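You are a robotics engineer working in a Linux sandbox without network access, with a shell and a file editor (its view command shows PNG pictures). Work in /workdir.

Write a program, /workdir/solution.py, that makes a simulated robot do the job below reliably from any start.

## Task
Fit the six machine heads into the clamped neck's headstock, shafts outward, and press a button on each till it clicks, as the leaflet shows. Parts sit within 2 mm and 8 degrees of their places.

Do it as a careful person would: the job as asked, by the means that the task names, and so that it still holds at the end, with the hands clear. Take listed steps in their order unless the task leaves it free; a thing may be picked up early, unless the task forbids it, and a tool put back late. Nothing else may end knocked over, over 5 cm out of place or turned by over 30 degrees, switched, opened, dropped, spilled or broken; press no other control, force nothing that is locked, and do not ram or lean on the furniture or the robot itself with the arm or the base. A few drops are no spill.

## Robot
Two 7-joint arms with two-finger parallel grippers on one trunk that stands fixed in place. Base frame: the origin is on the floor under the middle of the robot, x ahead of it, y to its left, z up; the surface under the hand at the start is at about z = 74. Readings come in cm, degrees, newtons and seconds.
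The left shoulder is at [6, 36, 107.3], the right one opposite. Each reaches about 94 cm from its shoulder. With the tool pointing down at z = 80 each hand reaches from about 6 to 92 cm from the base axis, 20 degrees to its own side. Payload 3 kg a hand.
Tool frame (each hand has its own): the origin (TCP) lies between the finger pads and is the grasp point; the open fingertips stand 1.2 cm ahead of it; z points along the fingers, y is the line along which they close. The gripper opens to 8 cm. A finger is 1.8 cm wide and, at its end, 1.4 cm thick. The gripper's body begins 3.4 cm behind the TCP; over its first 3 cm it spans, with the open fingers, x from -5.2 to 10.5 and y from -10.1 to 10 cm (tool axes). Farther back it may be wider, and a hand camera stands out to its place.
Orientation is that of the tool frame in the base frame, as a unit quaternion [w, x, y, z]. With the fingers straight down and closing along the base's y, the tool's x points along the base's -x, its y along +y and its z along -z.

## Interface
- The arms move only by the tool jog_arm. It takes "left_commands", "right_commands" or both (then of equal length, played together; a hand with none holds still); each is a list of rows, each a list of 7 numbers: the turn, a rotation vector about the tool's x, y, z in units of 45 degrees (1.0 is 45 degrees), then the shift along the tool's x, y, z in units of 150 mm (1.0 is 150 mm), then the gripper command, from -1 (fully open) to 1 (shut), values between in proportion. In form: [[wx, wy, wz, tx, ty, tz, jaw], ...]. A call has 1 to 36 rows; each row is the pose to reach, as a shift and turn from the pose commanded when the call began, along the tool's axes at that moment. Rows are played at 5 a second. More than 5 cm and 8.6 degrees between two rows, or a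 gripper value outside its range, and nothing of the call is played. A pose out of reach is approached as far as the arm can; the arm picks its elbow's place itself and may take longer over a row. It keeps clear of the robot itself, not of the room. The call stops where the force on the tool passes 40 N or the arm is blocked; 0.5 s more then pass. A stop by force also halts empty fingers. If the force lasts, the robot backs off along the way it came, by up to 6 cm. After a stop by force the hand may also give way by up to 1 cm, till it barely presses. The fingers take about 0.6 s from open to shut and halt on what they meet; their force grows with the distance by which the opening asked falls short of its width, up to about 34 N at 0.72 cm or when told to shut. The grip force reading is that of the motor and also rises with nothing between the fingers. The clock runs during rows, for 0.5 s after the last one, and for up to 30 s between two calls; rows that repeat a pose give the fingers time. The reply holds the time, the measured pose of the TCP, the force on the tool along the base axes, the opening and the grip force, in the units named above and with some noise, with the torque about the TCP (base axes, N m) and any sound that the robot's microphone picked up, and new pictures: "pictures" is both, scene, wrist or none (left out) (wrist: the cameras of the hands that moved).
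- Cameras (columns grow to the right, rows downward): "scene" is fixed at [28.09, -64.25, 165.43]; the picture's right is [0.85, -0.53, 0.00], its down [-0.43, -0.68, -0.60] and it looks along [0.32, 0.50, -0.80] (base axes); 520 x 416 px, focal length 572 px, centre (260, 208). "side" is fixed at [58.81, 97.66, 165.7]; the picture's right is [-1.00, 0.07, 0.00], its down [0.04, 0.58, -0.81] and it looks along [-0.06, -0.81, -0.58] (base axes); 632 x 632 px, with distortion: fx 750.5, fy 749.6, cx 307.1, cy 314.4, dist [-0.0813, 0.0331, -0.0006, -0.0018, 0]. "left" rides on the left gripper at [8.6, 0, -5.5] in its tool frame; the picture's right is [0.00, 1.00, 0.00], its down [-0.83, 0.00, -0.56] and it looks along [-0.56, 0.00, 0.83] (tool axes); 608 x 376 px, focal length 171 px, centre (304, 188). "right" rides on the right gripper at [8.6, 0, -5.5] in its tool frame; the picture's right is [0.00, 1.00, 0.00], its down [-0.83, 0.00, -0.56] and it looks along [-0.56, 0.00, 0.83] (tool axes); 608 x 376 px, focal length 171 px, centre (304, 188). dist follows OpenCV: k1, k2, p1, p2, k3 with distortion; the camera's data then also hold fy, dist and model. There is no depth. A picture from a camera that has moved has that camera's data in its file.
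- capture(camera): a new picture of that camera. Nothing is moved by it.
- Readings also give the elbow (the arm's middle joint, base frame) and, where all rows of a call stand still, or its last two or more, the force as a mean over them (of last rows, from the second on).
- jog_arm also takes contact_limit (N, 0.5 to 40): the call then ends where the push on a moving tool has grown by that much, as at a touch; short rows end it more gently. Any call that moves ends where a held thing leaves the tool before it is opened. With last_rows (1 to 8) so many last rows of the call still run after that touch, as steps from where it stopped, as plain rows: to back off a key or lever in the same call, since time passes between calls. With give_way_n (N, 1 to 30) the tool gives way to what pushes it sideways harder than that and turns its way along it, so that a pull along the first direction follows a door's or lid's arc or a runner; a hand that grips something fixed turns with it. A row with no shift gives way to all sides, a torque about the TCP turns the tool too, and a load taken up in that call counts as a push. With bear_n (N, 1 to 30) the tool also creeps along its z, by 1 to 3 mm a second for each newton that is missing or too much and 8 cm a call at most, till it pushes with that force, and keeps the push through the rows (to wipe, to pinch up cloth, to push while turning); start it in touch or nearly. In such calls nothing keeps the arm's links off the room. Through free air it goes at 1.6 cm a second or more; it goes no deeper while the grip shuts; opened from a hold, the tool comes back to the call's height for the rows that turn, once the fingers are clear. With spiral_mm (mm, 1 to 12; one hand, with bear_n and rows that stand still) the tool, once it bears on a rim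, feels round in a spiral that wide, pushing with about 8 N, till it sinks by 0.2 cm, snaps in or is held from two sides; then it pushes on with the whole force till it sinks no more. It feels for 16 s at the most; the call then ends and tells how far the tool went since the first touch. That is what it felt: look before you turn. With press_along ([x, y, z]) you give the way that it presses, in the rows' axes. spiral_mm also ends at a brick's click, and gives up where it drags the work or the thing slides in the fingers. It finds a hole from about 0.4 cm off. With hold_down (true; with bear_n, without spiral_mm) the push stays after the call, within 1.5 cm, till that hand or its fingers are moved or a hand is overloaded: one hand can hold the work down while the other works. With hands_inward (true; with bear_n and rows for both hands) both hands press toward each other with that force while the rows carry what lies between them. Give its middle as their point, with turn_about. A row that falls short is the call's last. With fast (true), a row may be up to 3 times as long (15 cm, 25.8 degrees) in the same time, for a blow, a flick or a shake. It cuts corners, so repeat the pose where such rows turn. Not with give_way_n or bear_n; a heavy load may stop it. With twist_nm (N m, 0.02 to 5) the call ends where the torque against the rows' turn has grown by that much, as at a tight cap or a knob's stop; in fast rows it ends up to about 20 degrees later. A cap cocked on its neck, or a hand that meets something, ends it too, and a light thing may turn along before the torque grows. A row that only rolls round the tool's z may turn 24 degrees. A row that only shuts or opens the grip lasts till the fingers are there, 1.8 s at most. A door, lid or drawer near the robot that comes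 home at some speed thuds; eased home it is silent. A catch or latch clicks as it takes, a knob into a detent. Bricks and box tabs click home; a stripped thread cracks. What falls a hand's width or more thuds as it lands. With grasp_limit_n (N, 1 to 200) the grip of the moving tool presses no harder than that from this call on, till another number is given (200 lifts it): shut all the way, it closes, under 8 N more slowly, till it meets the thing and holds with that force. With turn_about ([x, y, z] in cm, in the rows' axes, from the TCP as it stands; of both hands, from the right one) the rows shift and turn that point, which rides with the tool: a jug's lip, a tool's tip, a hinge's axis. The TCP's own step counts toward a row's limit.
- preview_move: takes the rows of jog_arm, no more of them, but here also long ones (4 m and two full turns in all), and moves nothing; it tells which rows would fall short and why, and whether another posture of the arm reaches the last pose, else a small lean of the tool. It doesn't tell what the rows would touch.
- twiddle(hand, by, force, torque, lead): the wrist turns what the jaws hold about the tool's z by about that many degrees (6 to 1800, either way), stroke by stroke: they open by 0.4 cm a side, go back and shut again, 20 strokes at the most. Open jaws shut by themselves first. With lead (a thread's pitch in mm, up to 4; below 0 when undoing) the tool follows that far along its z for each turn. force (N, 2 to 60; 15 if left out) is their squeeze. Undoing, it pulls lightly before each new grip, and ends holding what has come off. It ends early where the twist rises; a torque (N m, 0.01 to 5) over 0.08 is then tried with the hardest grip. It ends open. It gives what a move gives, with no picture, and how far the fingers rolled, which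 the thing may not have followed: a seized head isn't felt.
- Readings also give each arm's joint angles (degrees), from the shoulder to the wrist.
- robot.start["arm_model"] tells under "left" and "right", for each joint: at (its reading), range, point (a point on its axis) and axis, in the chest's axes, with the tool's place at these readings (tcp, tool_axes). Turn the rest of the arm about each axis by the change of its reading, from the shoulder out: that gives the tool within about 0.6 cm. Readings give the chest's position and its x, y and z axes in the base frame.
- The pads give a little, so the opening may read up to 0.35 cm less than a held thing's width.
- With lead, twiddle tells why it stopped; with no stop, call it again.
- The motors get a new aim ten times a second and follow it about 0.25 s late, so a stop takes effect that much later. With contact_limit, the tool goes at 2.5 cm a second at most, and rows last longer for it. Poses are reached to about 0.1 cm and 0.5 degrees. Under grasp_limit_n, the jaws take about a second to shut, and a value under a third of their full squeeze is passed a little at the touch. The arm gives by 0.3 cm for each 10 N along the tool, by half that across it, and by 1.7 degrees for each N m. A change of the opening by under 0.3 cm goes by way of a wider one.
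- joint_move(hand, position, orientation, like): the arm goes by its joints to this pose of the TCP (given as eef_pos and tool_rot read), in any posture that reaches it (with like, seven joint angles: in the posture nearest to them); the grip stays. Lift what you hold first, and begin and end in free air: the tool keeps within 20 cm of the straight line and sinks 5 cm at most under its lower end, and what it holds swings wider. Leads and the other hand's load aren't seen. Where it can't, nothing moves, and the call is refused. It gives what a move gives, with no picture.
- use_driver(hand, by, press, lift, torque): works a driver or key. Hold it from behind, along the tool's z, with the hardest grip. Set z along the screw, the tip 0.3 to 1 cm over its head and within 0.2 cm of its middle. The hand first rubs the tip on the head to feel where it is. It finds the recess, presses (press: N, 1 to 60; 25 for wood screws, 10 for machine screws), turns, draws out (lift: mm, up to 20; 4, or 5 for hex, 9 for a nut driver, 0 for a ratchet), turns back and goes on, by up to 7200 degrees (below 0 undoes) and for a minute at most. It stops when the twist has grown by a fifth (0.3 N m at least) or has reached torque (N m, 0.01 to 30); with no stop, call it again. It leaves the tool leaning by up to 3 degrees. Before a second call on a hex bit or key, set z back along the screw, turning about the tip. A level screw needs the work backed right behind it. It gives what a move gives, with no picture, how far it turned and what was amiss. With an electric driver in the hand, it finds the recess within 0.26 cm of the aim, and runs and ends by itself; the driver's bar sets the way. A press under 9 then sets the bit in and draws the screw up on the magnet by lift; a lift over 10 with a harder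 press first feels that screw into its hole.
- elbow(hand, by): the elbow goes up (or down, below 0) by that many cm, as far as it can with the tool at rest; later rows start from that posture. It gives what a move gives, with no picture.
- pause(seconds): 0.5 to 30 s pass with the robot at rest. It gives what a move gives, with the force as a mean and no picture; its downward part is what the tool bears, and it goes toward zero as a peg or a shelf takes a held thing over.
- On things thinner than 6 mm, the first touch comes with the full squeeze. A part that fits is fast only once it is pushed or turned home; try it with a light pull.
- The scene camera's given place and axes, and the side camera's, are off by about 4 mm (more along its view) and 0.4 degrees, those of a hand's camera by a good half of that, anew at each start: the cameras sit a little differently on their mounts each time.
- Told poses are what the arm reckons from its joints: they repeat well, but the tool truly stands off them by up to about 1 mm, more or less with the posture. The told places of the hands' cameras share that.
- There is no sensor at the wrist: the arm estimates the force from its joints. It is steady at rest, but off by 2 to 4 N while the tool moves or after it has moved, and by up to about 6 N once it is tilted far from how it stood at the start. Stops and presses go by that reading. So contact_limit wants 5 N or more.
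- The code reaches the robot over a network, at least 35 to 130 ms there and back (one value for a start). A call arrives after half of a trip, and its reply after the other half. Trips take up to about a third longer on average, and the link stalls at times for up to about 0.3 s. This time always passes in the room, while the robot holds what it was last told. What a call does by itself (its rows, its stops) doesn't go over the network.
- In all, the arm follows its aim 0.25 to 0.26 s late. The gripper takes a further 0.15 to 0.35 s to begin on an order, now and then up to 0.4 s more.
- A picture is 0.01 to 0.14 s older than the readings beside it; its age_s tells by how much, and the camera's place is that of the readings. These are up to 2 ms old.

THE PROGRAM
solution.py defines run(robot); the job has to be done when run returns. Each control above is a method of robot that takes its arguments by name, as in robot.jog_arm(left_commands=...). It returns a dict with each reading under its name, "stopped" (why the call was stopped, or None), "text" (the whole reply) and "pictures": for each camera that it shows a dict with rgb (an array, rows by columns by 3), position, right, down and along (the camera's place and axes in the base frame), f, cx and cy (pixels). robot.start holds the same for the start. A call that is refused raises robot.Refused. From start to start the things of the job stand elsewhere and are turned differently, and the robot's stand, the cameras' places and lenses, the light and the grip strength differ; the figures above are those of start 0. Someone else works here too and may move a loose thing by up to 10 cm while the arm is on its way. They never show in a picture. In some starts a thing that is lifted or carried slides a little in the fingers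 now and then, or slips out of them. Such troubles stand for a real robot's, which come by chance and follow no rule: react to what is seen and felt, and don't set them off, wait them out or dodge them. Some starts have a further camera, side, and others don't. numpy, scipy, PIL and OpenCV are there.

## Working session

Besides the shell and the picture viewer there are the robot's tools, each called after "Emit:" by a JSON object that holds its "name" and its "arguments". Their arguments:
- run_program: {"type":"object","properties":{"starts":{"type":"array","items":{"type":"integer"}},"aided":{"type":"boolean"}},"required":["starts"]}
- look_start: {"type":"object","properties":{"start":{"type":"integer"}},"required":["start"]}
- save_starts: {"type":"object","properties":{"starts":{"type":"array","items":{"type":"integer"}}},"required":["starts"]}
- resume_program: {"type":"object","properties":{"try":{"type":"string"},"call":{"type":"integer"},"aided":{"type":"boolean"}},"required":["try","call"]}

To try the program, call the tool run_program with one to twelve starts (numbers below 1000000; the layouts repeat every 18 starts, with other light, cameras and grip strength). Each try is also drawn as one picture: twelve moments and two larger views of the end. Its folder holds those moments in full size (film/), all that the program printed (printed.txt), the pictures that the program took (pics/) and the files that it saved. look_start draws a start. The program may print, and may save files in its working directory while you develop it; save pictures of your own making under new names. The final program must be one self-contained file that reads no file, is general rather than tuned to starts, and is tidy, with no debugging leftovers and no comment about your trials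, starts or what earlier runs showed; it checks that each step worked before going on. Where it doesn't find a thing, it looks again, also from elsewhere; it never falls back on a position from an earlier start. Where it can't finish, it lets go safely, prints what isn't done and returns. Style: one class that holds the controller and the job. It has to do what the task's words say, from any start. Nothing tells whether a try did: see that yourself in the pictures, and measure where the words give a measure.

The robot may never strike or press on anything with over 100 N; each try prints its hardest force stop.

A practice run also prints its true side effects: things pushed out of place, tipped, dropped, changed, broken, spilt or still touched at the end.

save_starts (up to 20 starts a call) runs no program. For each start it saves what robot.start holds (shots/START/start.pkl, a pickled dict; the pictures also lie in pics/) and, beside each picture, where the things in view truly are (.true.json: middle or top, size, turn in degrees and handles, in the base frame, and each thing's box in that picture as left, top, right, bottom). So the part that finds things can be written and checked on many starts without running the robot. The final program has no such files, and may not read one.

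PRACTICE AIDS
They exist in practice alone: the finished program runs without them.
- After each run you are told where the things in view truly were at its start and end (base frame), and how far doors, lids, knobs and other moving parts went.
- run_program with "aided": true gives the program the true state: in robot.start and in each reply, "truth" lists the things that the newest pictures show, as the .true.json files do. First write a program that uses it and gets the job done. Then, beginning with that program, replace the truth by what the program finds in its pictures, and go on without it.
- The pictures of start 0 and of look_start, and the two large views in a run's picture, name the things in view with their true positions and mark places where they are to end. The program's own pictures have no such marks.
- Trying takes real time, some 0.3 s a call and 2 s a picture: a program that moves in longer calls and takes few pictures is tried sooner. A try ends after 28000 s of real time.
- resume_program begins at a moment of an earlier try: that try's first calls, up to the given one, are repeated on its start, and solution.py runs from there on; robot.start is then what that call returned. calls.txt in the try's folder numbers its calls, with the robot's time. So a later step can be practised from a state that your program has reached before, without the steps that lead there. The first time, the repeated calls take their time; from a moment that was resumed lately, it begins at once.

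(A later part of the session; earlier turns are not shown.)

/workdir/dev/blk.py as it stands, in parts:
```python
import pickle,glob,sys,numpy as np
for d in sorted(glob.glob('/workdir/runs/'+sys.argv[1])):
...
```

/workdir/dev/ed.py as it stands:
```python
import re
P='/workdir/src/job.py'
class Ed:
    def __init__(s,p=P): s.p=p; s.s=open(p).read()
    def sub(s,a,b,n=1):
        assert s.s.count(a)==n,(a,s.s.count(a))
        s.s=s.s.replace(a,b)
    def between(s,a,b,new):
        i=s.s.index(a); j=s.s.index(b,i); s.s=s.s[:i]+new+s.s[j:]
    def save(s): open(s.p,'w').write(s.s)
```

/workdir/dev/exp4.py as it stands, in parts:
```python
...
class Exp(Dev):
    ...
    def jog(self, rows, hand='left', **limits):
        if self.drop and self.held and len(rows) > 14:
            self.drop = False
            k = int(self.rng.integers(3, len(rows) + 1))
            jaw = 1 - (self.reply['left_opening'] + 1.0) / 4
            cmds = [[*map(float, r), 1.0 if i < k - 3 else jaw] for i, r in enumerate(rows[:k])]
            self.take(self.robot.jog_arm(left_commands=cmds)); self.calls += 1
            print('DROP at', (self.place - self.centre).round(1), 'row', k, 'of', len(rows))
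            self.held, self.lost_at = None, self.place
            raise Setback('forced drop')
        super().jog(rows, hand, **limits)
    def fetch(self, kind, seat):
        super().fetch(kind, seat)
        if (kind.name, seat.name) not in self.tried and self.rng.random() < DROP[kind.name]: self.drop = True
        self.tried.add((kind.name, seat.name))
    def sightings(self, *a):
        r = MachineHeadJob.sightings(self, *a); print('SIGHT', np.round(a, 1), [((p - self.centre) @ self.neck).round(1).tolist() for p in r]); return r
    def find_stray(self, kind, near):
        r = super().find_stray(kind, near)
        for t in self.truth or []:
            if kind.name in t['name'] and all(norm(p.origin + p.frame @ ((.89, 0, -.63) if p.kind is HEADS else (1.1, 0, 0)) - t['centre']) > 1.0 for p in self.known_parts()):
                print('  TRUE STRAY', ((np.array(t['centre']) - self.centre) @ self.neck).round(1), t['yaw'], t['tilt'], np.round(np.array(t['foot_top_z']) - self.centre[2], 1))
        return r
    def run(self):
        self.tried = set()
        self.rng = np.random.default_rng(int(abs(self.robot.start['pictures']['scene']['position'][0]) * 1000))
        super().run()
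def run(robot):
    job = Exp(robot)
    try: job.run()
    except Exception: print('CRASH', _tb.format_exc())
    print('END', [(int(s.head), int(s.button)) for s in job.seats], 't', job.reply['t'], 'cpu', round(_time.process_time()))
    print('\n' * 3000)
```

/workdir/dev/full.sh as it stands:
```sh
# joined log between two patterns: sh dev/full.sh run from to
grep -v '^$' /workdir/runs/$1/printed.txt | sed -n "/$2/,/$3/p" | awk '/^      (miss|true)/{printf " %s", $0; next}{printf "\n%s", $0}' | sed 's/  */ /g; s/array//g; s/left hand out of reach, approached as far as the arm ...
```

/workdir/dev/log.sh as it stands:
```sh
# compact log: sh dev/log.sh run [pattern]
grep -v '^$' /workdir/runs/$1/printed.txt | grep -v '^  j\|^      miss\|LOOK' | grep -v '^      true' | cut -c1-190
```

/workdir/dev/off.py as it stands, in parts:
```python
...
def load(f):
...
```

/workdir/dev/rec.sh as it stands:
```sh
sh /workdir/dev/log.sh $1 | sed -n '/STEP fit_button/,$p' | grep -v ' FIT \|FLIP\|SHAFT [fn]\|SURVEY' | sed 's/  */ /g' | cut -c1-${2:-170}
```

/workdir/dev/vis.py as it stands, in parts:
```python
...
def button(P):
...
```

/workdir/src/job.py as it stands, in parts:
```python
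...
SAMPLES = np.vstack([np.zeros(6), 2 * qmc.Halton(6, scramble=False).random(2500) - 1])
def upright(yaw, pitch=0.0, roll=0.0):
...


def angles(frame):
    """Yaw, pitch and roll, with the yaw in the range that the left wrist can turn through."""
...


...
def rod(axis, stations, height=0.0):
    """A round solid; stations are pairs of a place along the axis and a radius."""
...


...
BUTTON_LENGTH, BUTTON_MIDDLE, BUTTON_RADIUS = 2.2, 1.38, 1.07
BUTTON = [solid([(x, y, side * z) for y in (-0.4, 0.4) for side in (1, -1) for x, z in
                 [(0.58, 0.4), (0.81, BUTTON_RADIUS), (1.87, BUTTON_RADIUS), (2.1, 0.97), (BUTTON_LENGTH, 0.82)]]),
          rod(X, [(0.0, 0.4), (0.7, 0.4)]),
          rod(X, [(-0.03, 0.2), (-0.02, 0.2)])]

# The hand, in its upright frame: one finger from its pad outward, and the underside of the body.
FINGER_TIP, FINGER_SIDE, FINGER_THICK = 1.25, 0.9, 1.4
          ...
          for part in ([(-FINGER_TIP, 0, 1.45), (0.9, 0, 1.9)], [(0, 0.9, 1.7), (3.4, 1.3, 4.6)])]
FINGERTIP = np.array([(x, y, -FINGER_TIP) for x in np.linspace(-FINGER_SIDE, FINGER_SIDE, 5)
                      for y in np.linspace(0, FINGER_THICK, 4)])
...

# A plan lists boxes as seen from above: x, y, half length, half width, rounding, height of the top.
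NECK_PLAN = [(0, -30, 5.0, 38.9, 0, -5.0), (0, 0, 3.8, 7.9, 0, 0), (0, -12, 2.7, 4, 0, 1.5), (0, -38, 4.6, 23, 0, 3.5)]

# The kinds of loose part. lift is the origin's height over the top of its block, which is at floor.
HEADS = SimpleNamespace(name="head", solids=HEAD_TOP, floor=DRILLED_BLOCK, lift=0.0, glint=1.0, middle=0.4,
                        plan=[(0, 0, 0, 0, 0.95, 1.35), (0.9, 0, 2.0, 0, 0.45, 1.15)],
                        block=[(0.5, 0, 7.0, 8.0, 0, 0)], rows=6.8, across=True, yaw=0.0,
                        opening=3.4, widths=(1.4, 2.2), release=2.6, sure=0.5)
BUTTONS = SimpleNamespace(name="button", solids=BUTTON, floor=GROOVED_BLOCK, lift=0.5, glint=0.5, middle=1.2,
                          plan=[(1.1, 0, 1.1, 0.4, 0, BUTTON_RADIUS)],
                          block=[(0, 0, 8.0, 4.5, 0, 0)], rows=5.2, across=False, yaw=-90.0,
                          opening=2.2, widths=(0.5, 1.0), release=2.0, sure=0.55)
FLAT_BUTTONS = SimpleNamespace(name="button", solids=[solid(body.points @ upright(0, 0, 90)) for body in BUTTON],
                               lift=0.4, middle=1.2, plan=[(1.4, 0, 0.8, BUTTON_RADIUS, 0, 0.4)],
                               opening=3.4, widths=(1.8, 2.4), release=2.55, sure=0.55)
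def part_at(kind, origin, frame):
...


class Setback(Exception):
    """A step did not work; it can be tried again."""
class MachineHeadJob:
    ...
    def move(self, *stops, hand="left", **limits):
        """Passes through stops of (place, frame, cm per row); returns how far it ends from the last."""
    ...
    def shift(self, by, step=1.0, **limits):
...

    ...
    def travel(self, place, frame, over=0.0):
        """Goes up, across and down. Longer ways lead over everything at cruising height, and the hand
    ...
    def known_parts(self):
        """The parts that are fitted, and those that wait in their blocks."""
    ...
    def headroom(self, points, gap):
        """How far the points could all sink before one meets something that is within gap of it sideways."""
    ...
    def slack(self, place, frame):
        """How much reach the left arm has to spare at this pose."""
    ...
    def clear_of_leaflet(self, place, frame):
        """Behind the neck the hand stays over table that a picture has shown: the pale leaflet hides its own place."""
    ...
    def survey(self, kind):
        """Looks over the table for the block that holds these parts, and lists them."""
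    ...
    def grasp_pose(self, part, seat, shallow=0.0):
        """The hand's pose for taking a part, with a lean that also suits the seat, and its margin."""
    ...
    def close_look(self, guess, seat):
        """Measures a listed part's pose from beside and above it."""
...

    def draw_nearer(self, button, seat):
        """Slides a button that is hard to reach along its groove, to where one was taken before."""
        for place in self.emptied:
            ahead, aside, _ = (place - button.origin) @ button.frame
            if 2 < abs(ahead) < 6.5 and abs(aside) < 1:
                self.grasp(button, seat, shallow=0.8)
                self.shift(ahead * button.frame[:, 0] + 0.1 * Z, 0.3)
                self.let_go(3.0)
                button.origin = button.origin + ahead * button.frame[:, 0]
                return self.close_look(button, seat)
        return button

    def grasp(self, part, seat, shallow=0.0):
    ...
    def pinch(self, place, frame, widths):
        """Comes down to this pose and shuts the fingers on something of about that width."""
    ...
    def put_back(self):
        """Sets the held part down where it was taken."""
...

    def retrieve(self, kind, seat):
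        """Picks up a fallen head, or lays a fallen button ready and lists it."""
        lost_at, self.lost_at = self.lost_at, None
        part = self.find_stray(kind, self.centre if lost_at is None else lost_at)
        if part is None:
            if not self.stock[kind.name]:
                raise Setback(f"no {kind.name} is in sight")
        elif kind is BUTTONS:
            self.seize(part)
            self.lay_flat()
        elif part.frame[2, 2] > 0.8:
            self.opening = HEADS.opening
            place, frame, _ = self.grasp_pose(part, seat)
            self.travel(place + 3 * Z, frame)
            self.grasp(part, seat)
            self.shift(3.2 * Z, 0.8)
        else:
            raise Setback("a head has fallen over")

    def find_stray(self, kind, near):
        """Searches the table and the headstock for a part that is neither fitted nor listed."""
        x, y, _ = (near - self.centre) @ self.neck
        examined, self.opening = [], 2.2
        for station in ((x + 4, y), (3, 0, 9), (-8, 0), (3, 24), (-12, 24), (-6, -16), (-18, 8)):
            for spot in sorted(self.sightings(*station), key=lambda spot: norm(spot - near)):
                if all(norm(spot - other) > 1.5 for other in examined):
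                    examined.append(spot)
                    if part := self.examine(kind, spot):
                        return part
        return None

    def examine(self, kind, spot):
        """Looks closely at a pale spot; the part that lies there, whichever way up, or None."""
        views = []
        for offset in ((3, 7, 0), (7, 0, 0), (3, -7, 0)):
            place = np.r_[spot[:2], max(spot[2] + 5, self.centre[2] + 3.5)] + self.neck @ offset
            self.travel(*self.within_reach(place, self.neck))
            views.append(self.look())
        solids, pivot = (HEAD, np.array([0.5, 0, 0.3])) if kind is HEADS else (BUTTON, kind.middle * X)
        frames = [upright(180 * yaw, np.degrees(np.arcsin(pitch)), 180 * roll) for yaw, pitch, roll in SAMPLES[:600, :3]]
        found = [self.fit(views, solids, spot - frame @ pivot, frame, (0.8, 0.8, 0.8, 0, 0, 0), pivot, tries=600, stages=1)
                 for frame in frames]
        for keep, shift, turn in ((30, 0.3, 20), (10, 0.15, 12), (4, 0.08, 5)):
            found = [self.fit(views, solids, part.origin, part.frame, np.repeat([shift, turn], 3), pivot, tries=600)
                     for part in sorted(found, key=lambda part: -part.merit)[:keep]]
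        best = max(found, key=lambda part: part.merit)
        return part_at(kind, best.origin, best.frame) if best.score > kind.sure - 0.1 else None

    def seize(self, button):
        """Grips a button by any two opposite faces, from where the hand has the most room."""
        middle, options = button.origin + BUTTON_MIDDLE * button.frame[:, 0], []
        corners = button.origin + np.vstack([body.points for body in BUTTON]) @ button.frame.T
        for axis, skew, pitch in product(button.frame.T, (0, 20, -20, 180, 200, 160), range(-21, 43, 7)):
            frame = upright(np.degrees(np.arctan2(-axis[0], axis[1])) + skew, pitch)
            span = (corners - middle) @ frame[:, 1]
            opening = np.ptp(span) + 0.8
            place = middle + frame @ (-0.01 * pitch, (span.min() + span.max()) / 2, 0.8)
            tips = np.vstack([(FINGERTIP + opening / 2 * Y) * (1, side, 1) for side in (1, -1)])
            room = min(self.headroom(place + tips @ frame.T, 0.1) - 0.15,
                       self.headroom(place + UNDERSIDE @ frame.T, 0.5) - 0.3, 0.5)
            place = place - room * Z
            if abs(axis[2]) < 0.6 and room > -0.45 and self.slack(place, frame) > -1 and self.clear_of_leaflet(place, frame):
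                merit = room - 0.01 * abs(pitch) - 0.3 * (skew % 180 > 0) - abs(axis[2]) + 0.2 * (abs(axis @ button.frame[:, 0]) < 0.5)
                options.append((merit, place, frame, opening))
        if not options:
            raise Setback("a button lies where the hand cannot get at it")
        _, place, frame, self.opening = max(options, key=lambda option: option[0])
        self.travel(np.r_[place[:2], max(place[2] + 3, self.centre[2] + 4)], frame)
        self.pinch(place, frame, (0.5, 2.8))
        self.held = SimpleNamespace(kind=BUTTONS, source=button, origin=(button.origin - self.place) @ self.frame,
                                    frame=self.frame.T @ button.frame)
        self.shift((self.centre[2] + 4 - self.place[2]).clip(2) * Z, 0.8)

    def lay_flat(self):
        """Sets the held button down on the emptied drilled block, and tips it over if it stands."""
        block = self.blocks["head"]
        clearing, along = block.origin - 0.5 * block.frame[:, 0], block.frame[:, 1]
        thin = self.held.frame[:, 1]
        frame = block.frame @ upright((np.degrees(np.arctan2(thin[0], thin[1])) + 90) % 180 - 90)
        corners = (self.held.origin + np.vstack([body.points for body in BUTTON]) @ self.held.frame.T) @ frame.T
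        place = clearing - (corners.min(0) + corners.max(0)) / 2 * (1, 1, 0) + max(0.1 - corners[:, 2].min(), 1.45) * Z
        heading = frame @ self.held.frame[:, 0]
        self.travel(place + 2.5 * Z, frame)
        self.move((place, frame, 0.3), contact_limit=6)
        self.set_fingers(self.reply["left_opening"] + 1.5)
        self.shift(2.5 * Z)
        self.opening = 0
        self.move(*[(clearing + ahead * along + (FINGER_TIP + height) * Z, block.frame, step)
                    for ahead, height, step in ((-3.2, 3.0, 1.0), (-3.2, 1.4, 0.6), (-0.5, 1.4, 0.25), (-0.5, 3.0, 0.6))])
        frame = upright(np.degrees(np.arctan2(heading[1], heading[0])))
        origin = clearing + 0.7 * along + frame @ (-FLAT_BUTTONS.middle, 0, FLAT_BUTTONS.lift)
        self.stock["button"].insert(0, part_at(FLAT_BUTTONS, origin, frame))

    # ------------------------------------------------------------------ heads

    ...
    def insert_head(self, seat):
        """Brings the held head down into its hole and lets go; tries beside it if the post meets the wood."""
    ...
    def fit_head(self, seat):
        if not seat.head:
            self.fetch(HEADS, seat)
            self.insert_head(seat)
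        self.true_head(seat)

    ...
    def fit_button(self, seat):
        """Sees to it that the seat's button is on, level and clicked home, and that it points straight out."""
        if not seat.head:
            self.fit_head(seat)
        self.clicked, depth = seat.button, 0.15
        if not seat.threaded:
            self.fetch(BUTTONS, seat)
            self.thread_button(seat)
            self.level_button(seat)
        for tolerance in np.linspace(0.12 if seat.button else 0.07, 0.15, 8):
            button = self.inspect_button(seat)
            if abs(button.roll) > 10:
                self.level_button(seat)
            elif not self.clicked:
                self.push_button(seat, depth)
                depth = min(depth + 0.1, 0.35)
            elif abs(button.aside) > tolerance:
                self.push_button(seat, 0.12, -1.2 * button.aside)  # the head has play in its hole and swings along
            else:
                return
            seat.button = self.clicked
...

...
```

View /workdir/view/a.png

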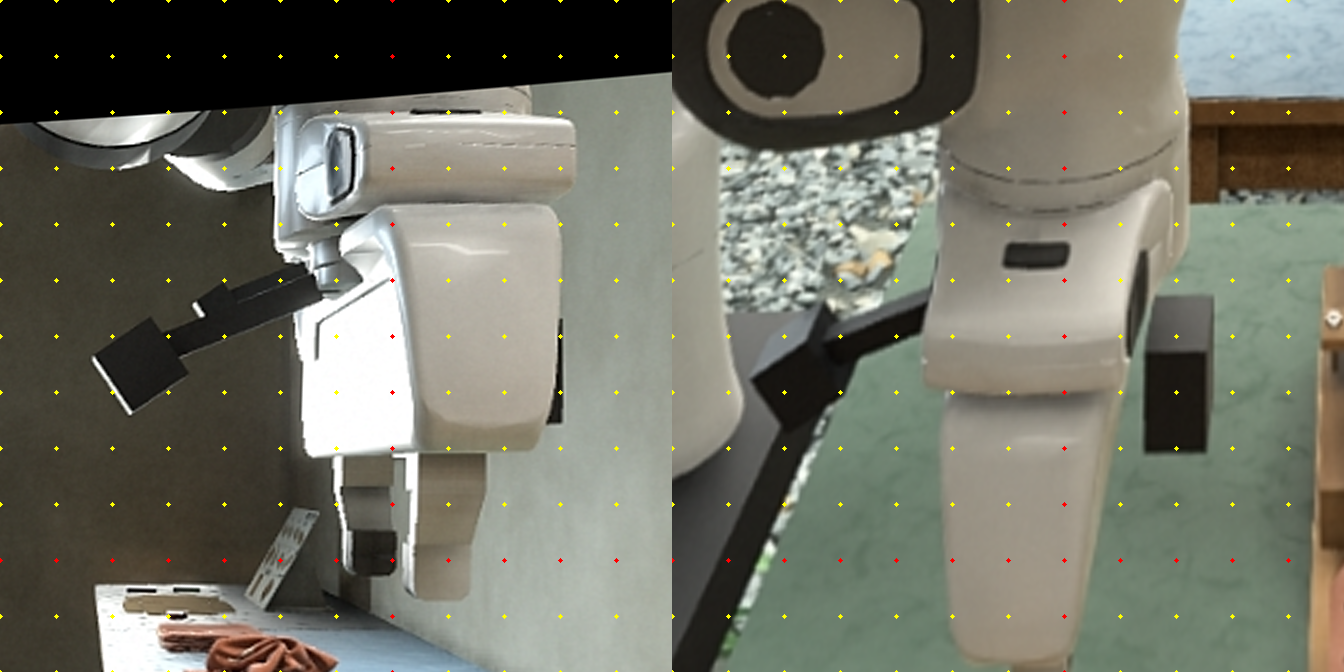

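```bash
cd /workdir/dev && cat > e6.py <<'E'
from ed import Ed
e=Ed()
e.between('FINGERTIP = np.array(','# A plan lists','''FINGER_SKIN = np.array([(x, y, z) for z, *ys in ((-FINGER_TIP, 0, 1.45), (-0.2, 0, 1.7), (0.9, 0, 2.5), (2.2, 0.9, 3.6))
                        for y in np.linspace(*ys, 3) for x in np.linspace(-FINGER_SIDE, FINGER_SIDE, 5)])
UNDERSIDE = np.array([(x, y, z) for x, z in ((-3.2, 8), (-2.6, 5.5), (-2.1, 3.4), (0, 3.4), (2.1, 3.4), (2.6, 5.5), (3.2, 8))
                      for y in np.linspace(-10, 10, 15)]
                     + [(x, y, z) for x, z in ((-10.8, 6.6), (-9.6, 4.6), (-8.4, 5.2), (-7.2, 5.8), (3.6, 4.3), (5.3, 4.3), (5.3, 7))
                        for y in (-1.7, 0, 1.7)])

''')
e.sub('''(0, -38, 4.6, 23, 0, 3.5)]
''','''(0, -38, 4.6, 23, 0, 3.5)]
BOARD_SCREWS = np.array([(3.7, 7.5, -5.0), (-3.7, 7.5, -5.0)])
''')
e.sub('block=[(0.5, 0, 7.0, 8.0, 0, 0)]','block=[(0.5, 0, 7.0, 8.0, 0.3, 0)]')
e.sub('block=[(0, 0, 8.0, 4.5, 0, 0)]','block=[(0, 0, 8.0, 4.5, 0.3, 0)]')
e.sub('''plan=[(0, 0, 0, 0, 0.95, 1.35), (0.9, 0, 2.0, 0, 0.45, 1.15)],''','''plan=[(0, 0, 0, 0, 0.95, 1.35), (0.3, 0, 1.4, 0, 0.45, 1.15), (2.4, 0, 0.7, 0, 0.3, 1.0)],''')
e.sub('''        self.lost_at = None
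        self.clicked''','''        self.lost_at = None
        self.examined = []
        self.clicked''')
e.between('    def fetch(self','    def draw_nearer(','''    def fetch(self, kind, seat):
        """Picks up the part that was lost, or else the next one from its block; False if none can be had."""
        if self.held:
            self.put_back()
        if self.lost_at is None and not self.stock[kind.name]:
            self.survey(kind)
        if self.lost_at is not None or not self.stock[kind.name]:
            self.retrieve(kind, seat)
        if self.held or not self.stock[kind.name]:
            return bool(self.held)
        part = self.stock[kind.name].pop(0)
        try:
            part = self.close_look(part, seat)
            if part.kind is BUTTONS and self.grasp_pose(part, seat)[2] < -0.5:
                part = self.draw_nearer(part, seat)
            self.grasp(part, seat)
        except Setback:
            if part.kind is FLAT_BUTTONS:
                self.lost_at = part.origin
            else:
                self.stock[kind.name] = []
            raise
        self.emptied.append(part.origin)
        self.shift((3.2 if kind is HEADS else 1.5) * Z, 0.8)
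        return True

''')
e.between('    def retrieve(self','    def examine(','''    def retrieve(self, kind, seat):
        """Picks up a fallen head, or lays a fallen button ready and lists it."""
        part = self.find_stray(kind, self.centre if self.lost_at is None else self.lost_at)
        if part is None:
            print(f"{seat.name}: no fallen {kind.name} can be had")
        elif kind is BUTTONS:
            self.seize(part)
            self.lay_flat()
        elif part.frame[2, 2] > 0.8:
            self.opening = HEADS.opening
            place, frame, _ = self.grasp_pose(part, seat)
            self.travel(place + 3 * Z, frame)
            self.grasp(part, seat)
            self.shift(3.2 * Z, 0.8)
        else:
            raise Setback("a head has fallen over")
        self.lost_at = None

    def find_stray(self, kind, near):
        """Searches the table and the headstock for a part that is neither fitted nor listed."""
        x, y, _ = (near - self.centre) @ self.neck
        passed, self.opening = list(self.centre + BOARD_SCREWS @ self.neck.T), 2.2
        for station in ((x + 4, y), (3, 0, 9), (-8, 0), (3, 24), (-12, 24), (-6, -16), (-18, 8)):
            for spot in sorted(self.sightings(*station), key=lambda spot: norm(spot - near)):
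                resting = self.headroom(spot[None], 1.0) < 2.6
                fresh = all(norm(spot - other) > 0.9 for other in passed)
                if resting and fresh and self.slack(spot, self.neck) > -8 and sum(
                        norm(spot - other) < 1.2 for other in self.examined) < 2:
                    passed.append(spot)
                    self.examined.append(spot)
                    if part := self.examine(kind, spot):
                        return part
        return None

''')
e.sub("for yaw, pitch, roll in SAMPLES[:600, :3]]","\n                  for yaw, pitch, roll in SAMPLES[:600 if kind is HEADS else 300, :3]]")
e.sub("180 * roll) \n","180 * roll)\n")
e.sub("if best.score > kind.sure - 0.1 else None","if best.score > (0.4 if kind is HEADS else 0.5) else None")
e.between('    def seize(self','    def lay_flat(','''    def seize(self, button):
        """Grips a button by any two opposite faces, from where the hand has the most room."""
        middle, options = button.origin + BUTTON_MIDDLE * button.frame[:, 0], []
        corners = button.origin + BUTTON_CORNERS @ button.frame.T
        axes = [axis for axis in button.frame.T if abs(axis[2]) < 0.6]
        for axis, skew, pitch, offset in product(axes, (0, 20, -20, 180, 200, 160), range(-28, 50, 7), (0, 0.5, -0.5)):
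            frame = upright(np.degrees(np.arctan2(-axis[0], axis[1])) + skew, pitch)
            span = (corners - middle) @ frame[:, 1]
            opening = np.ptp(span) + 0.7
            place = (middle + frame @ (-0.01 * pitch, (span.min() + span.max()) / 2, 0.8)
                     + offset * np.cross(frame[:, 1], Z))
            fingers = place + np.vstack([(FINGER_SKIN + opening / 2 * Y) * (1, side, 1) for side in (1, -1)]) @ frame.T
            body = self.headroom(place + UNDERSIDE @ frame.T, 0.4) - 0.3
            room, ample = (min(self.headroom(fingers, gap) - 0.15, body, 0.5) for gap in (0.1, 0.6))
            place = place - room * Z
            if room > -0.45 and self.slack(place, frame) > -1 and self.clear_of_leaflet(place, frame):
                merit = (room + 0.5 * (ample > room - 0.1) - 0.008 * abs(pitch) - 0.3 * (skew % 180 > 0) - 0.5 * abs(offset)
                         - abs(axis[2]) - 0.2 * abs(axis @ button.frame[:, 0]))
                options.append((merit, place, frame, opening))
        if not options:
            raise Setback("a button lies where the hand cannot get at it")
        _, place, frame, self.opening = max(options, key=lambda option: option[0])
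        above = np.r_[place[:2], max(place[2] + 3, self.centre[2] + 4)]
        self.travel(above, frame)
        if self.move((place + 1.9 * Z, frame, 0.5), contact_limit=9) > 0.4:
            raise Setback("the hand met something on its way down")
        self.pinch(place, frame, (0.5, 2.8))
        self.held = SimpleNamespace(kind=BUTTONS, source=button, origin=(button.origin - self.place) @ self.frame,
                                    frame=self.frame.T @ button.frame)
        self.move((above, frame, 0.8))

''')
e.sub("(self.held.origin + np.vstack([body.points for body in BUTTON]) @ self.held.frame.T) @ frame.T","(self.held.origin + BUTTON_CORNERS @ self.held.frame.T) @ frame.T")
e.sub('''          rod(X, [(-0.03, 0.2), (-0.02, 0.2)])]
''','''          rod(X, [(-0.03, 0.2), (-0.02, 0.2)])]
BUTTON_CORNERS = np.vstack([body.points for body in BUTTON])
''')
e.sub("((-3.2, 3.0, 1.0), (-3.2, 1.4, 0.6), (-0.5, 1.4, 0.25), (-0.5, 3.0, 0.6))","((-3.2, 3.0, 1.0), (-3.2, 1.8, 0.6), (-0.4, 1.8, 0.3), (-0.4, 3.0, 0.6))")
e.sub('''        self.stock["button"].insert(0, part_at(FLAT_BUTTONS, origin, frame))
''','''        self.stock["button"].insert(0, part_at(FLAT_BUTTONS, origin, frame))
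        self.examined = []
''')
e.sub('''            self.fetch(HEADS, seat)
            self.insert_head(seat)
''','''            if not self.fetch(HEADS, seat):
                return
            self.insert_head(seat)
''')
e.sub('''            self.fetch(BUTTONS, seat)
''','''            if not seat.head or not self.fetch(BUTTONS, seat):
                return
''')
e.save()
h=Ed('/workdir/dev/exp4.py')
h.sub('''        super().fetch(kind, seat)
        if (kind''','''        if self.reply['t'] > 1500: raise RuntimeError('time cap')
        got = super().fetch(kind, seat)
        if got and (kind''')
h.sub('''        self.tried.add((kind.name, seat.name))
''','''        self.tried.add((kind.name, seat.name))
        return got
''')
h.save()
E
python3 e6.py; cat > sz.py <<'E'
# offline: can seize() find a grip for a button dropped at a grid of places?
from off import *
f=sorted(glob.glob('/workdir/runs/'+sys.argv[1]+'/v*_inspect_button.pkl'))[int(sys.argv[2])]
J,v=load(f); parts=J.known_parts(); J.known_parts=lambda:parts
print(J.centre,len(parts))
leaf=float(sys.argv[3]); J.clear_of_leaflet=lambda p,fr:((p+UNDERSIDE@fr.T-J.centre)[:,0]<leaf).all()
class Go(Exception): pass
def go(p,fr): raise Go(angles(fr))
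J.travel=go
rng=np.random.default_rng(0)
print('    '+''.join(f'{x:4d}' for x in range(-11,12,1)))
for y in range(14,-13,-2):
    row=''
    for x in range(-11,12,1):
        p=J.centre+J.neck@(x+.01,y,0); fr=upright(rng.uniform(0,360),0,90)
        pts=p+(BUTTON_CORNERS-BUTTON_MIDDLE*X)@fr.T
        k=J.known_parts; 
        if abs(x)>4: J.known_parts=lambda:[]
        dz=J.headroom(pts,0); J.known_parts=k
        try: J.seize(part_at(BUTTONS,p-dz*Z-BUTTON_MIDDLE*fr[:,0],fr))
        except Go as g: row+=f'{g.args[0][1]:4.0f}'
        except Setback: row+='   .'
    print(f'{y:4d}'+row,flush=True)
E
time python3 sz.py 019_start4 3 17
```

```text
[65.77 -2.01 80.32] 12
     -11 -10  -9  -8  -7  -6  -5  -4  -3  -2  -1   0   1   2   3   4   5   6   7   8   9  10  11
  14   0   0   0   0   0   0   0   0   0   0   0   0  14 -21   .   0  -7   0 -14 -28  -7  -7   0
  12   0   0   0   0   0   7   7  21  -7 -14  -7  -7 -21  14  -7   0  28   0  -7  21   0  28  28
  10   0   0   0   0   0 -14  -7 -14  -7 -21  28  14  35 -28   7  -7 -14   .   .   0   .   .   .
   8   0   0   0 -21  14  14   0 -14   0   0   0   0   0   0   0  21  21   .   .  14   .   .   .
   6   0   0   0  21  14   .   .  -7 -21  14   0   0   0   0 -14   7   0   .  14  14   7   .   .
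   4   0   0   7   .   .   .   7   0   0   0   0   0  21 -14   0 -21   .   .  14   .   .   .   .
   2   0 -21   .   .   .   .  49  49  35  35   .   .   .   0   0   .   .   .   .   .   .   .   .
   0 -14  14  14  21  14 -28   0   0   0  35  14   0   0 -14   0   0  -7   .   .   .   .   .   .
  -2  14   0  21  21  14   .   .   .  21   0   .   .   .   0   0   .   .   .   .   .   .   .   .
  -4   0  14  14 -21   .  35   . -28   0  21  35 -14   0   0   0   0  -7   .   .   .   .   .   .
  -6   0  -7  14  28  28   .   .   0   0  -7   0   0   0   0  42   .   .   .   .   .   .   .   .
  -8   0   0 -14  49  28  35   .   0  21   7   0   0   0   0  35   0   0   .   .   .   .   .   .
 -10   0   0  14  28 -21  42   .   7   0   0   0   0   0   0   0  21   .   .   .   .   .   .   .
 -12  14 -14  -7  28  42  42   .   0   0   0   0   0   0   0   7   .   .   .   .   .   .   .   .
real	3m32.361s
user	2m49.433s
sys	0m0.297s
```

```bash
cd /workdir
cat src/job.py dev/hooks.py dev/exp4.py > solution.py
```

```text
(no output)
```

Emit:
{"name": "run_program", "arguments": {"starts": [1,3], "aided": true}}

```text
start 1: the program ran to its end; ended at 1143 s after 580 calls; force stops 0; side effects: none; picture: runs/021_start1/film.png
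truly, at the start (base frame, cm): machine head middle [49.6, 30.6, 76.6], turned -106.0 degrees; machine head middle [48.1, 25.6, 76.6], turned -106.0 degrees; machine head middle [46.7, 20.6, 76.6], turned -106.0 degrees; machine head middle [56.1, 28.7, 76.6], turned -106.0 degrees; machine head middle [54.6, 23.7, 76.6], turned -106.0 degrees; machine head middle [53.2, 18.7, 76.6], turned -106.0 degrees; tuning button middle [66.4, 30.3, 76.3], turned -100.0 degrees; tuning button middle [65.6, 25.2, 76.3], turned -100.0 degrees; tuning button middle [64.7, 20.1, 76.3], turned -100.0 degrees; tuning button middle [71.6, 29.5, 76.3], turned -100.0 degrees; tuning button middle [70.7, 24.3, 76.3], turned -100.0 degrees; tuning button middle [69.8, 19.2, 76.3], turned -100.0 degrees; leaflet middle [93.1, -6.7, 87.3], turned -84.0 degrees; drilled walnut block middle [51.5, 24.6, 75.6], turned -106.0 degrees
truly, at the end (base frame, cm): machine head middle [68.9, 7.1, 79.6], turned -88.0 degrees; machine head middle [68.9, -0.9, 79.6], turned -87.0 degrees; machine head middle [68.9, 3.1, 79.6], turned -88.0 degrees; machine head middle [62.5, 7.0, 79.6], turned 90.0 degrees; machine head middle [62.5, -1.0, 79.6], turned 91.0 degrees; machine head middle [62.5, 3.0, 79.6], turned 91.0 degrees; tuning button middle [71.4, 3.1, 80.9], turned 92.0 degrees; tuning button middle [71.4, -0.8, 80.9], turned 93.0 degrees; tuning button middle [71.4, 7.2, 80.9], turned -88.0 degrees; tuning button middle [60.0, 3.0, 80.9], turned -89.0 degrees; tuning button middle [60.0, -1.1, 80.9], turned -89.0 degrees; tuning button middle [60.0, 7.0, 80.9], turned -90.0 degrees; drilled walnut block middle [51.5, 24.6, 75.6], turned -106.0 degrees; grooved walnut block middle [68.2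, 24.7, 74.9], turned -99.0 degrees

start 3: the program ran to its end; ended at 1371 s after 737 calls; force stops 0; side effects: none; picture: runs/021_start3/film.png
truly, at the start (base frame, cm): machine head middle [42.3, 17.3, 76.6], turned -65.0 degrees; machine head middle [44.5, 12.6, 76.6], turned -65.0 degrees; machine head middle [46.7, 7.9, 76.6], turned -65.0 degrees; machine head middle [48.4, 20.2, 76.6], turned -65.0 degrees; machine head middle [50.7, 15.5, 76.6], turned -65.0 degrees; machine head middle [52.9, 10.8, 76.6], turned -65.0 degrees; tuning button middle [64.4, 20.4, 76.3], turned -105.0 degrees; tuning button middle [63.1, 15.4, 76.3], turned -105.0 degrees; tuning button middle [61.8, 10.3, 76.3], turned -105.0 degrees; tuning button middle [69.4, 19.1, 76.3], turned -105.0 degrees; tuning button middle [68.1, 14.0, 76.3], turned -105.0 degrees; tuning button middle [66.8, 9.0, 76.3], turned -105.0 degrees; drilled walnut block middle [47.7, 14.1, 75.6], turned -65.0 degrees; grooved walnut block middle [65.6, 14.7, 74.9], turned -105.0 degrees
truly, at the end (base frame, cm): machine head middle [68.9, -11.0, 79.6], turned -89.0 degrees; machine head middle [68.9, -7.0, 79.6], turned -90.0 degrees; machine head middle [62.5, -7.0, 79.6], turned 90.0 degrees; machine head middle [68.9, -3.0, 79.6], turned -90.0 degrees; machine head middle [62.5, -11.0, 79.6], turned 91.0 degrees; machine head middle [62.5, -3.0, 79.6], turned 90.0 degrees; tuning button middle [71.4, -11.0, 80.9], turned -89.0 degrees; tuning button middle [71.4, -7.0, 80.9], turned -90.0 degrees; tuning button middle [71.4, -3.0, 80.9], turned 90.0 degrees; tuning button middle [84.1, 12.4, 75.2], turned -53.0 degrees; tuning button middle [60.0, -7.0,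 80.9], turned 90.0 degrees; tuning button middle [60.0, -11.1, 80.9], turned 91.0 degrees; drilled walnut block middle [47.7, 14.1, 75.6], turned -65.0 degrees; grooved walnut block middle [66.4, 13.9, 74.9], turned -114.0 degrees
```

```bash
cd /workdir; cat > dev/rec.sh <<'E'
sh /workdir/dev/log.sh $1 | sed -n "/STEP ${2:-fit_button}/,\$p" | grep -v ' FIT \|FLIP\|SHAFT [fn][ae]\|SURVEY\|SIGHT' | awk '/FITT close_look/{ if ($3>0.6 && $0~/span 2.2/) next } /TRUE STRAY/{ if (s[$3 $4 $5 $6]++) next } {print}' | sed 's/  */ /g; s/| est-true/|/' | cut -c1-150 | awk '/^STEP/{p=$0; next} {if(p){print p; p=""} print}'
E
for r in 021_start1 021_start3; do sh dev/rec.sh $r; done
```

```text
STEP fit_button far hole 1 call 124
DROP at [-2.1 5.3 8. ] row 14 of 25
far hole 1: forced drop
EXAMINE button [-4.99 29.71 -4.69] call 138
 STRAYFIT True 0.62 [-5.65 30.92 -5.81] [-37. -1. 84.] | [-0.02 0.03 0.12] yaw 0 tilt 90 span 0.8
 TRUE STRAY [-4.8 30.2 -5.9] 53.0 90 [-6.3 -5.5]
 SEIZED [-126. -0. 0.] 2.15
 FITT close_look<fetch 0.76 [-0.12 0.74 0. 0. 0. 1.53] [-201. 0. 0.] | [-0.04 0.02 0.11] yaw 1 tilt 90 span 0.8
STEP fit_button far hole 2 call 199
DROP at [-2. -0. 8.] row 19 of 25
far hole 2: forced drop
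EXAMINE button [-3.27 1.71 1.58] call 213
 STRAYFIT True 0.56 [-4.32 1.52 1.17] [ 6. 3. -179.] | [-0.03 0.03 0.13] yaw 90 tilt 90 span 2.2
 TRUE STRAY [-3.2 1.6 1. ] 6.0 90 [-0.1 2.1]
 SEIZED [-84. -0. -0.] 2.17
 FITT close_look<fetch 0.71 [ 0.13 -0.7 0. 0. 0. 3.39] [-192.4 0. 0. ] | [-0.09 0.06 0.11] yaw 4 tilt 90 span 0.8
STEP fit_button far hole 3 call 261
 FITT close_look<fetch 0.54 [ 0.1 -0.14 0. 0. 0. -2.86] [-101.6 0. 0. ] | [-0.02 0.07 0.11] yaw 89 tilt 90 span 2.2
 FITT close_look<fetch 0.54 [ 0.1 -0.14 0. 0. 0. -2.86] [-101.6 0. 0. ] | [-0.02 0.07 0.11] yaw 89 tilt 90 span 2.2
far hole 3: the button is no longer where it was
DROP at [-2. 6.8 8.1] row 16 of 25
far hole 3: forced drop
EXAMINE button [-3.8 23.48 -3.87] call 284
 STRAYFIT True 0.56 [-4.18 24. -6.2 ] [ -18. -50. -174.] | [-0.03 -0.03 -0.14] yaw 86 tilt 180 span 2.2
 TRUE STRAY [-3.5 23.8 -5.2] -14.0 180 [-6.3 -4.1]
 SEIZED [-193. -0. 0.] 0.78
 FITT close_look<fetch 0.73 [-0.89 0.14 0. 0. 0. 1.03] [-103.7 0. 0. ] | [0.04 0.02 0.11] yaw 2 tilt 90 span 0.8
 FITT close_look<fetch 0.64 [-0.16 0.05 0. 0. 0. -1.33] [-105.1 0. 0. ] | [-0.12 0.07 0.11] yaw 1 tilt 90 span 0.8
STEP fit_button near hole 1 call 342
DROP at [-7. -1.9 8.1] row 16 of 21
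near hole 1: forced drop
EXAMINE button [-10.16 -5.95 -5.42] call 357
 STRAYFIT True 0.67 [-9.14 -6.66 -5.57] [-210. 9. 63.] | [-0.08 0.06 0.18] yaw 1 tilt 90 span 0.8
 TRUE STRAY [-10.1 -6. -5.9] -121.0 90 [-6.3 -5.5]
 SEIZED [-6. 0. 0.] 2.35
 FITT close_look<fetch 0.62 [0.11 0.75 0. 0. 0. 0.13] [-179.4 0. 0. ] | [-0.11 0.02 0.11] yaw 1 tilt 90 span 0.8
STEP fit_button near hole 2 call 409
DROP at [ 5.9 26.3 8. ] row 4 of 22
near hole 2: forced drop
EXAMINE button [-2.08 28.06 -5.51] call 423
 STRAYFIT True 0.72 [-1.15 28.95 -5.6 ] [-131. 11. -88.] | [-0.08 -0.01 0.09] yaw 2 tilt 90 span 0.8
 TRUE STRAY [-1.9 28.1 -5.9] -43.0 90 [-6.3 -5.5]
 SEIZED [-201. 0. 0.] 2.23
 FITT close_look<fetch 0.76 [-0.59 0.19 0. 0. 0. 0.48] [85.2 0. 0. ] | [-0.04 0.03 0.11] yaw 2 tilt 90 span 0.8
STEP fit_button near hole 3 call 477
 FITT close_look<fetch 0.60 [ 0.24 0.02 0. 0. 0. -2.34] [-100.3 0. 0. ] | [-0.05 0.07 0.11] yaw 90 tilt 90 span 2.2
DROP at [ 4.2 15.9 8. ] row 4 of 21
near hole 3: forced drop
EXAMINE button [-8.63 8.42 -5.63] call 491
 STRAYFIT True 0.70 [-10.03 8.71 -5.86] [-10. 0. 92.] | [-0.06 0.02 0.05] yaw 2 tilt 90 span 0.8
 TRUE STRAY [-8.9 8.5 -5.9] 78.0 90 [-6.3 -5.5]
 SEIZED [-190. 7. -0.] 2.12
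 FITT close_look<fetch 0.78 [-0.63 0.1 0. 0. 0. 0.8 ] [86.1 0. 0. ] | [0.01 0.04 0.11] yaw 2 tilt 90 span 0.8
STEP fit_button near hole 3 call 576
All six heads and buttons are fitted.
END [(1, 1), (1, 1), (1, 1), (1, 1), (1, 1), (1, 1)] t 1143.2 cpu 109
STEP fit_button far hole 1 call 128
DROP at [-1.5 27.1 5.6] row 3 of 26
far hole 1: forced drop
EXAMINE button [-0.92 23.89 -3.8 ] call 142
 STRAYFIT True 0.79 [-1.08 22.52 -4. ] [ 88. 3. -90.] | [ 0.05 -0.11 0.01] yaw 1 tilt 90 span 0.8
 TRUE STRAY [-1.2 23.6 -4.1] -3.0 90 [-4.5 -3.7]
 SEIZED [-2. -0. -0.] 2.14
 FITT close_look<fetch 0.81 [-0.75 0.17 0. 0. 0. -0.69] [-234.5 0. 0. ] | [-0.02 -0.05 0.06] yaw 1 tilt 90 span 0.8
STEP fit_button far hole 2 call 189
DROP at [-2.2 3. 8. ] row 18 of 26
far hole 2: forced drop
EXAMINE button [-0.44 5.49 0.91] call 203
 STRAYFIT True 0.78 [-0.31 5.29 2.15] [ -19. 89. -151.] | [0.05 0.04 0.02] yaw -61 tilt 180 span 2.2
 TRUE STRAY [-0.4 5.3 1. ] 132.0 180 [-0.1 2.1]
 SEIZED [22. 0. 0.] 2.26
 FITT close_look<fetch 0.78 [ -0.74 0.17 0. 0. 0. -10.27] [-64.5 0. 0. ] | [0.03 0.03 0.06] yaw 1 tilt 90 span 0.8
 FITT close_look<fetch 0.75 [-0. -0.01 0. 0. 0. -0.42] [-64.9 0. 0. ] | [0.03 0.03 0.06] yaw 0 tilt 90 span 0.8
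STEP fit_button far hole 3 call 269
DROP at [-2.1 4.8 8. ] row 19 of 26
far hole 3: forced drop
EXAMINE button [-0.94 6.72 1.61] call 283
 STRAYFIT True 0.81 [-1.93 7.03 1.08] [-14. 1. 180.] | [0.09 0.02 0.03] yaw 59 tilt 90 span 2.2
 TRUE STRAY [-1. 6.8 1. ] 17.0 90 [-0.1 2.1]
 TRUE STRAY [18.3 19.4 -5.1] -53.0 92 [-6.3 -3.9]
 TRUE STRAY [ 3.1 20.3 -4. ] -115.0 90 [-5.1 -2.9]
 TRUE STRAY [ 0.3 14. -4. ] 66.0 180 [-5.1 -2.9]
 SEIZED [-104. 0. -0.] 2.16
 FITT close_look<fetch 0.70 [-0.04 -0.84 0. 0. 0. 0.14] [-154.6 0. 0. ] | [-0.05 0.01 0.06] yaw 0 tilt 90 span 0.8
STEP fit_button near hole 1 call 337
 FITT close_look<fetch 0.25 [-0.87 0.65 0. 0. 0. -7.26] [-111.6 0. 0. ] | [-6.61 -0.94 0.06] yaw -87 tilt 90 span 2.2
 FITT close_look<fetch 0.25 [-0.87 0.65 0. 0. 0. -7.26] [-111.6 0. 0. ] | [-6.61 -0.94 0.06] yaw -87 tilt 90 span 2.2
near hole 1: the button is no longer where it was
EXAMINE button [ 0.53 14. -3.93] call 366
 STRAYFIT True 0.72 [ 0.44 13.98 -2.8 ] [-33. 88. -99.] | [0.12 0.07 0.06] yaw -9 tilt 180 span 2.2
 SEIZED [-114. 0. -0.] 0.78
 FITT close_look<fetch 0.78 [-0.86 -0.05 0. 0. 0. 10.12] [-64.7 0. 0. ] | [0.03 0.07 0.06] yaw 0 tilt 90 span 0.8
 FITT close_look<fetch 0.76 [-0.04 -0.01 0. 0. 0. -1.24] [-66. 0. 0.] | [-0.01 0.05 0.06] yaw -1 tilt 90 span 0.8
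DROP at [-12.8 7.3 8. ] row 13 of 24
near hole 1: forced drop
EXAMINE button [-14.19 10.31 -5.64] call 403
 STRAYFIT True 0.78 [-13.59 11.5 -5.81] [-116. -7. 65.] | [-0.09 0.07 0.18] yaw 0 tilt 90 span 0.8
 TRUE STRAY [ 3.2 20.3 -4. ] -123.0 90 [-5.1 -2.9]
 TRUE STRAY [-14.2 10.5 -5.9] 154.0 90 [-6.3 -5.5]
 SEIZED [-226. -0. 0.] 2.21
 FITT close_look<fetch 0.76 [ -0.11 0.47 0. 0. 0. -10.93] [-180. 0. 0.] | [-0.08 -0.06 0.06] yaw -2 tilt 90 span 0.8
STEP fit_button near hole 2 call 456
EXAMINE button [ 3. 19.8 -2.96] call 481
 STRAYFIT True 0.72 [ 3.71 21.27 -3.91] [-114. -1. 2.] | [-0.01 0.03 0.08] yaw -81 tilt 90 span 2.2
 SEIZED [-114. 0. 0.] 0.77
 FITT close_look<fetch 0.82 [0.1 0.77 0. 0. 0. 0.51] [25.7 0. 0. ] | [ 0.05 -0.03 0.06] yaw -0 tilt 90 span 0.8
DROP at [-19.5 22. 8. ] row 4 of 25
near hole 2: forced drop
EXAMINE button [-19.29 21.74 -2.36] call 512
 STRAYFIT True 0.82 [-20.46 21.21 -2.62] [ 25. 1. -91.] | [-0. 0. 0.02] yaw -0 tilt 90 span 0.8
 TRUE STRAY [-19.5 21.7 -2.7] -65.0 90 [-3.1 -2.3]
 SEIZED [25. -0. 0.] 2.13
 FITT close_look<fetch 0.80 [-0.56 -0.41 0. 0. 0. 0.95] [71.6 0. 0. ] | [-0.04 -0.07 0.06] yaw 2 tilt 90 span 0.8
STEP fit_button near hole 3 call 565
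EXAMINE button [19.43 28.79 -4.19] call 590
 STRAYFIT True 0.52 [19.95 28.38 -6.28] [-168. -53. 79.] | [-2.85 -8.45 -0.34] yaw -25 tilt 92 span 2.4
near hole 3: a button lies where the hand cannot get at it
EXAMINE button [20.06 29.41 -5.28] call 625
 STRAYFIT False 0.41 [19.8 28.73 -6.19] [-140. -52. -124.] | [-6.45 -6.25 -0.26] yaw 3 tilt 92 span 2.4
EXAMINE button [21.11 30.15 -5.36] call 647
 STRAYFIT False 0.33 [21.75 30.36 -5. ] [-168. -23. -4.] | [ -4.59 -10.04 0.49] yaw -25 tilt 92 span 2.4
near hole 3: no fallen button can be had
STEP fit_button near hole 3 call 687
near hole 3: no fallen button can be had
Not done: the button at near hole 3.
END [(1, 1), (1, 1), (1, 1), (1, 1), (1, 1), (1, 0)] t 1370.7 cpu 155
```

```bash
cd /workdir; python3 dev/blk.py '02[01]_*'; sh dev/full.sh 021_start3 'STEP fit_button far hole 3' 'forced drop' 260 | head -16
```

```text
/020_start1 {}
/020_start3 {}
/021_start1 {}
/021_start3 {'grooved': [('v069', [0.8, -0.8, -10.0])]}

STEP fit_button far hole 3 call 269
 j270 t493 travel<close_look n23 [55.15 12. 83.89] [-104.7 0.2 -0. ] F [-0.2 1.2 1.5] op 2.21 miss [ 0.13 0.08 -0.02]
 LOOK v067_close_look call 271
 j272 t494 close_look<fetch n4 [61.76 10.21 81.86] [-104.2 -0.4 -0.3] F [-0.4 -0.9 1.8] op 2.21 miss [-0.05 0.01 -0.05]
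 LOOK v068_close_look call 273
 FLIP [1.03, 0.92]
 FITT close_look<fetch 0.71 [ 0.15 -0.02 0. 0. 0. -0.41] [-104.7 0. 0. ] | est-true [-0.03 0.01 0.06] yaw -88 tilt 90 span 2.2
 FIT close_look<fetch 0.78 [-0. -0. 0. 0. 0. -0.32] | est-true [-0.03 0.01 0.06] yaw -88 tilt 90 span 2.2
 j274 t496 settle<pinch n4 [61.83 10.09 79.35] [-104.7 0.1 -0.1] F [0. 1.9 1.1] op 2.21 miss [0.08 0.03 0.04]
 j275 t498 pinch<grasp n6 [61.76 10.02 77.46] [-105.2 0.1 -0.1] F [-0.7 -0.9 0.7] op 2.21 miss [ 0.01 -0.04 0.05]
 j276 t499 set_fingers<pinch n2 [61.75 10.02 77.47] [-105.3 0.1 0.5] F [ 0.6 -0.7 0.9] op 0.78 
 j277 t500 shift<fetch n3 [61.71 10.04 78.95] [-105.2 0.1 0.4] F [ 1.2 -0.1 -0.2] op 0.77 miss [-0.04 0.02 -0.02]
DROP at [-2.1 4.8 8. ] row 19 of 26
far hole 3: forced drop
STEP fit_button far hole 3 call 674
```

```bash
cd /workdir && grep NECK runs/021_start1/printed.txt; grep 'SHAFT far' runs/021_start1/printed.txt | sed 's/  */ /g; s/array//' | cut -c1-140; grep 'FITT head_in_seat' runs/021_start1/printed.txt | sed 's/  */ /g' | cut -c1-150
```

```text
NECK [65.72  3.06 80.31  0.83] [-0.07  0.18 -0.35] [ 0.05  0.6  -0.61] [0.49] 0.14
 SHAFT far hole 1 [0.57] {'aside': -0.09, 'roll': -1.04} [(([ 3.62, -0.04, 0.59]), 91.0, 90, [80.5, 81.3])]
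 SHAFT far hole 1 [0.62] {'aside': -0.11, 'roll': -2.01} [(([ 3.32, -0.14, 0.59]), 91.0, 90, [80.5, 81.4])]
 SHAFT far hole 1 [0.59] {'aside': -0.03, 'roll': -1.39} [(([ 3.32, -0.04, 0.59]), 92.0, 90, [80.5, 81.4])]
 SHAFT far hole 2 [0.54] {'aside': -0.12, 'roll': 1.18} [(([ 3.58, -0.14, 0.59]), 91.0, 90, [80.5, 81.3])]
 SHAFT far hole 2 [0.57] {'aside': -0.02, 'roll': 0.81} [(([ 3.38, -0.04, 0.59]), 91.0, 90, [80.5, 81.4])]
 SHAFT far hole 3 [0.58] {'aside': -0.28, 'roll': -1.26} [(([ 3.74, -0.24, 0.59]), -92.0, 90, [80.5, 81.3])]
 SHAFT far hole 3 [0.59] {'aside': -0.22, 'roll': 1.53} [(([ 3.44, -0.14, 0.59]), -91.0, 90, [80.5, 81.4])]
 SHAFT far hole 3 [0.61] {'aside': 0.0, 'roll': 1.87} [(([3.44, 0.06, 0.59]), -88.0, 90, [80.5, 81.4])]
 SHAFT far hole 1 [0.53] {'aside': -0.47, 'roll': -2.82} [(([ 3.32, -0.44, 0.59]), 86.0, 90, [80.5, 81.4])]
 SHAFT far hole 1 [0.55] {'aside': 0.02, 'roll': -1.25} [(([3.33, 0.06, 0.59]), 93.0, 90, [80.5, 81.4])]
 SHAFT far hole 2 [0.58] {'aside': -0.49, 'roll': -3.68} [(([ 3.38, -0.44, 0.59]), 86.0, 90, [80.5, 81.4])]
 SHAFT far hole 2 [0.6] {'aside': -0.02, 'roll': -0.29} [(([ 3.38, -0.04, 0.59]), 92.0, 90, [80.5, 81.4])]
 SHAFT far hole 3 [0.63] {'aside': 0.03, 'roll': 2.29} [(([3.44, 0.06, 0.59]), -88.0, 90, [80.5, 81.4])]
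 FITT head_in_seat<true_head 0.60 [ 0.05 -0.01 0. 0. 0. -0.01] [0.8 0. 0. ] | est-true [0.12 0.09 0.08] yaw 1 tilt 90 span 4.0
 FITT head_in_seat<true_head 0.64 [ 0.07 -0.04 0. 0. 0. -1.68] [-0.8 0. 0. ] | est-true [0.08 0.03 0.08] yaw 0 tilt 90 span 4.0
 FITT head_in_seat<true_head 0.61 [ 0.09 -0.02 0. 0. 0. 1.13] [2. 0. 0.] | est-true [0.1 0.1 0.08] yaw 1 tilt 90 span 4.0
 FITT head_in_seat<true_head 0.56 [ 0.2 -0.03 0. 0. 0. -0.97] [-0.1 0. 0. ] | est-true [0.15 0.06 0.08] yaw 1 tilt 90 span 4.0
 FITT head_in_seat<true_head 0.57 [0.11 0.01 0. 0. 0. 0.33] [-178.8 0. 0. ] | est-true [0.02 0.01 0.08] yaw 1 tilt 90 span 3.9
 FITT head_in_seat<true_head 0.51 [ 0.08 0. 0. 0. 0. -1.05] [-180.2 0. 0. ] | est-true [ 0.05 -0.02 0.08] yaw 1 tilt 90 span 3.9
 FITT head_in_seat<true_head 0.52 [0.05 0.06 0. 0. 0. 0.31] [-178.9 0. 0. ] | est-true [0.08 0.06 0.08] yaw 0 tilt 90 span 4.0
```

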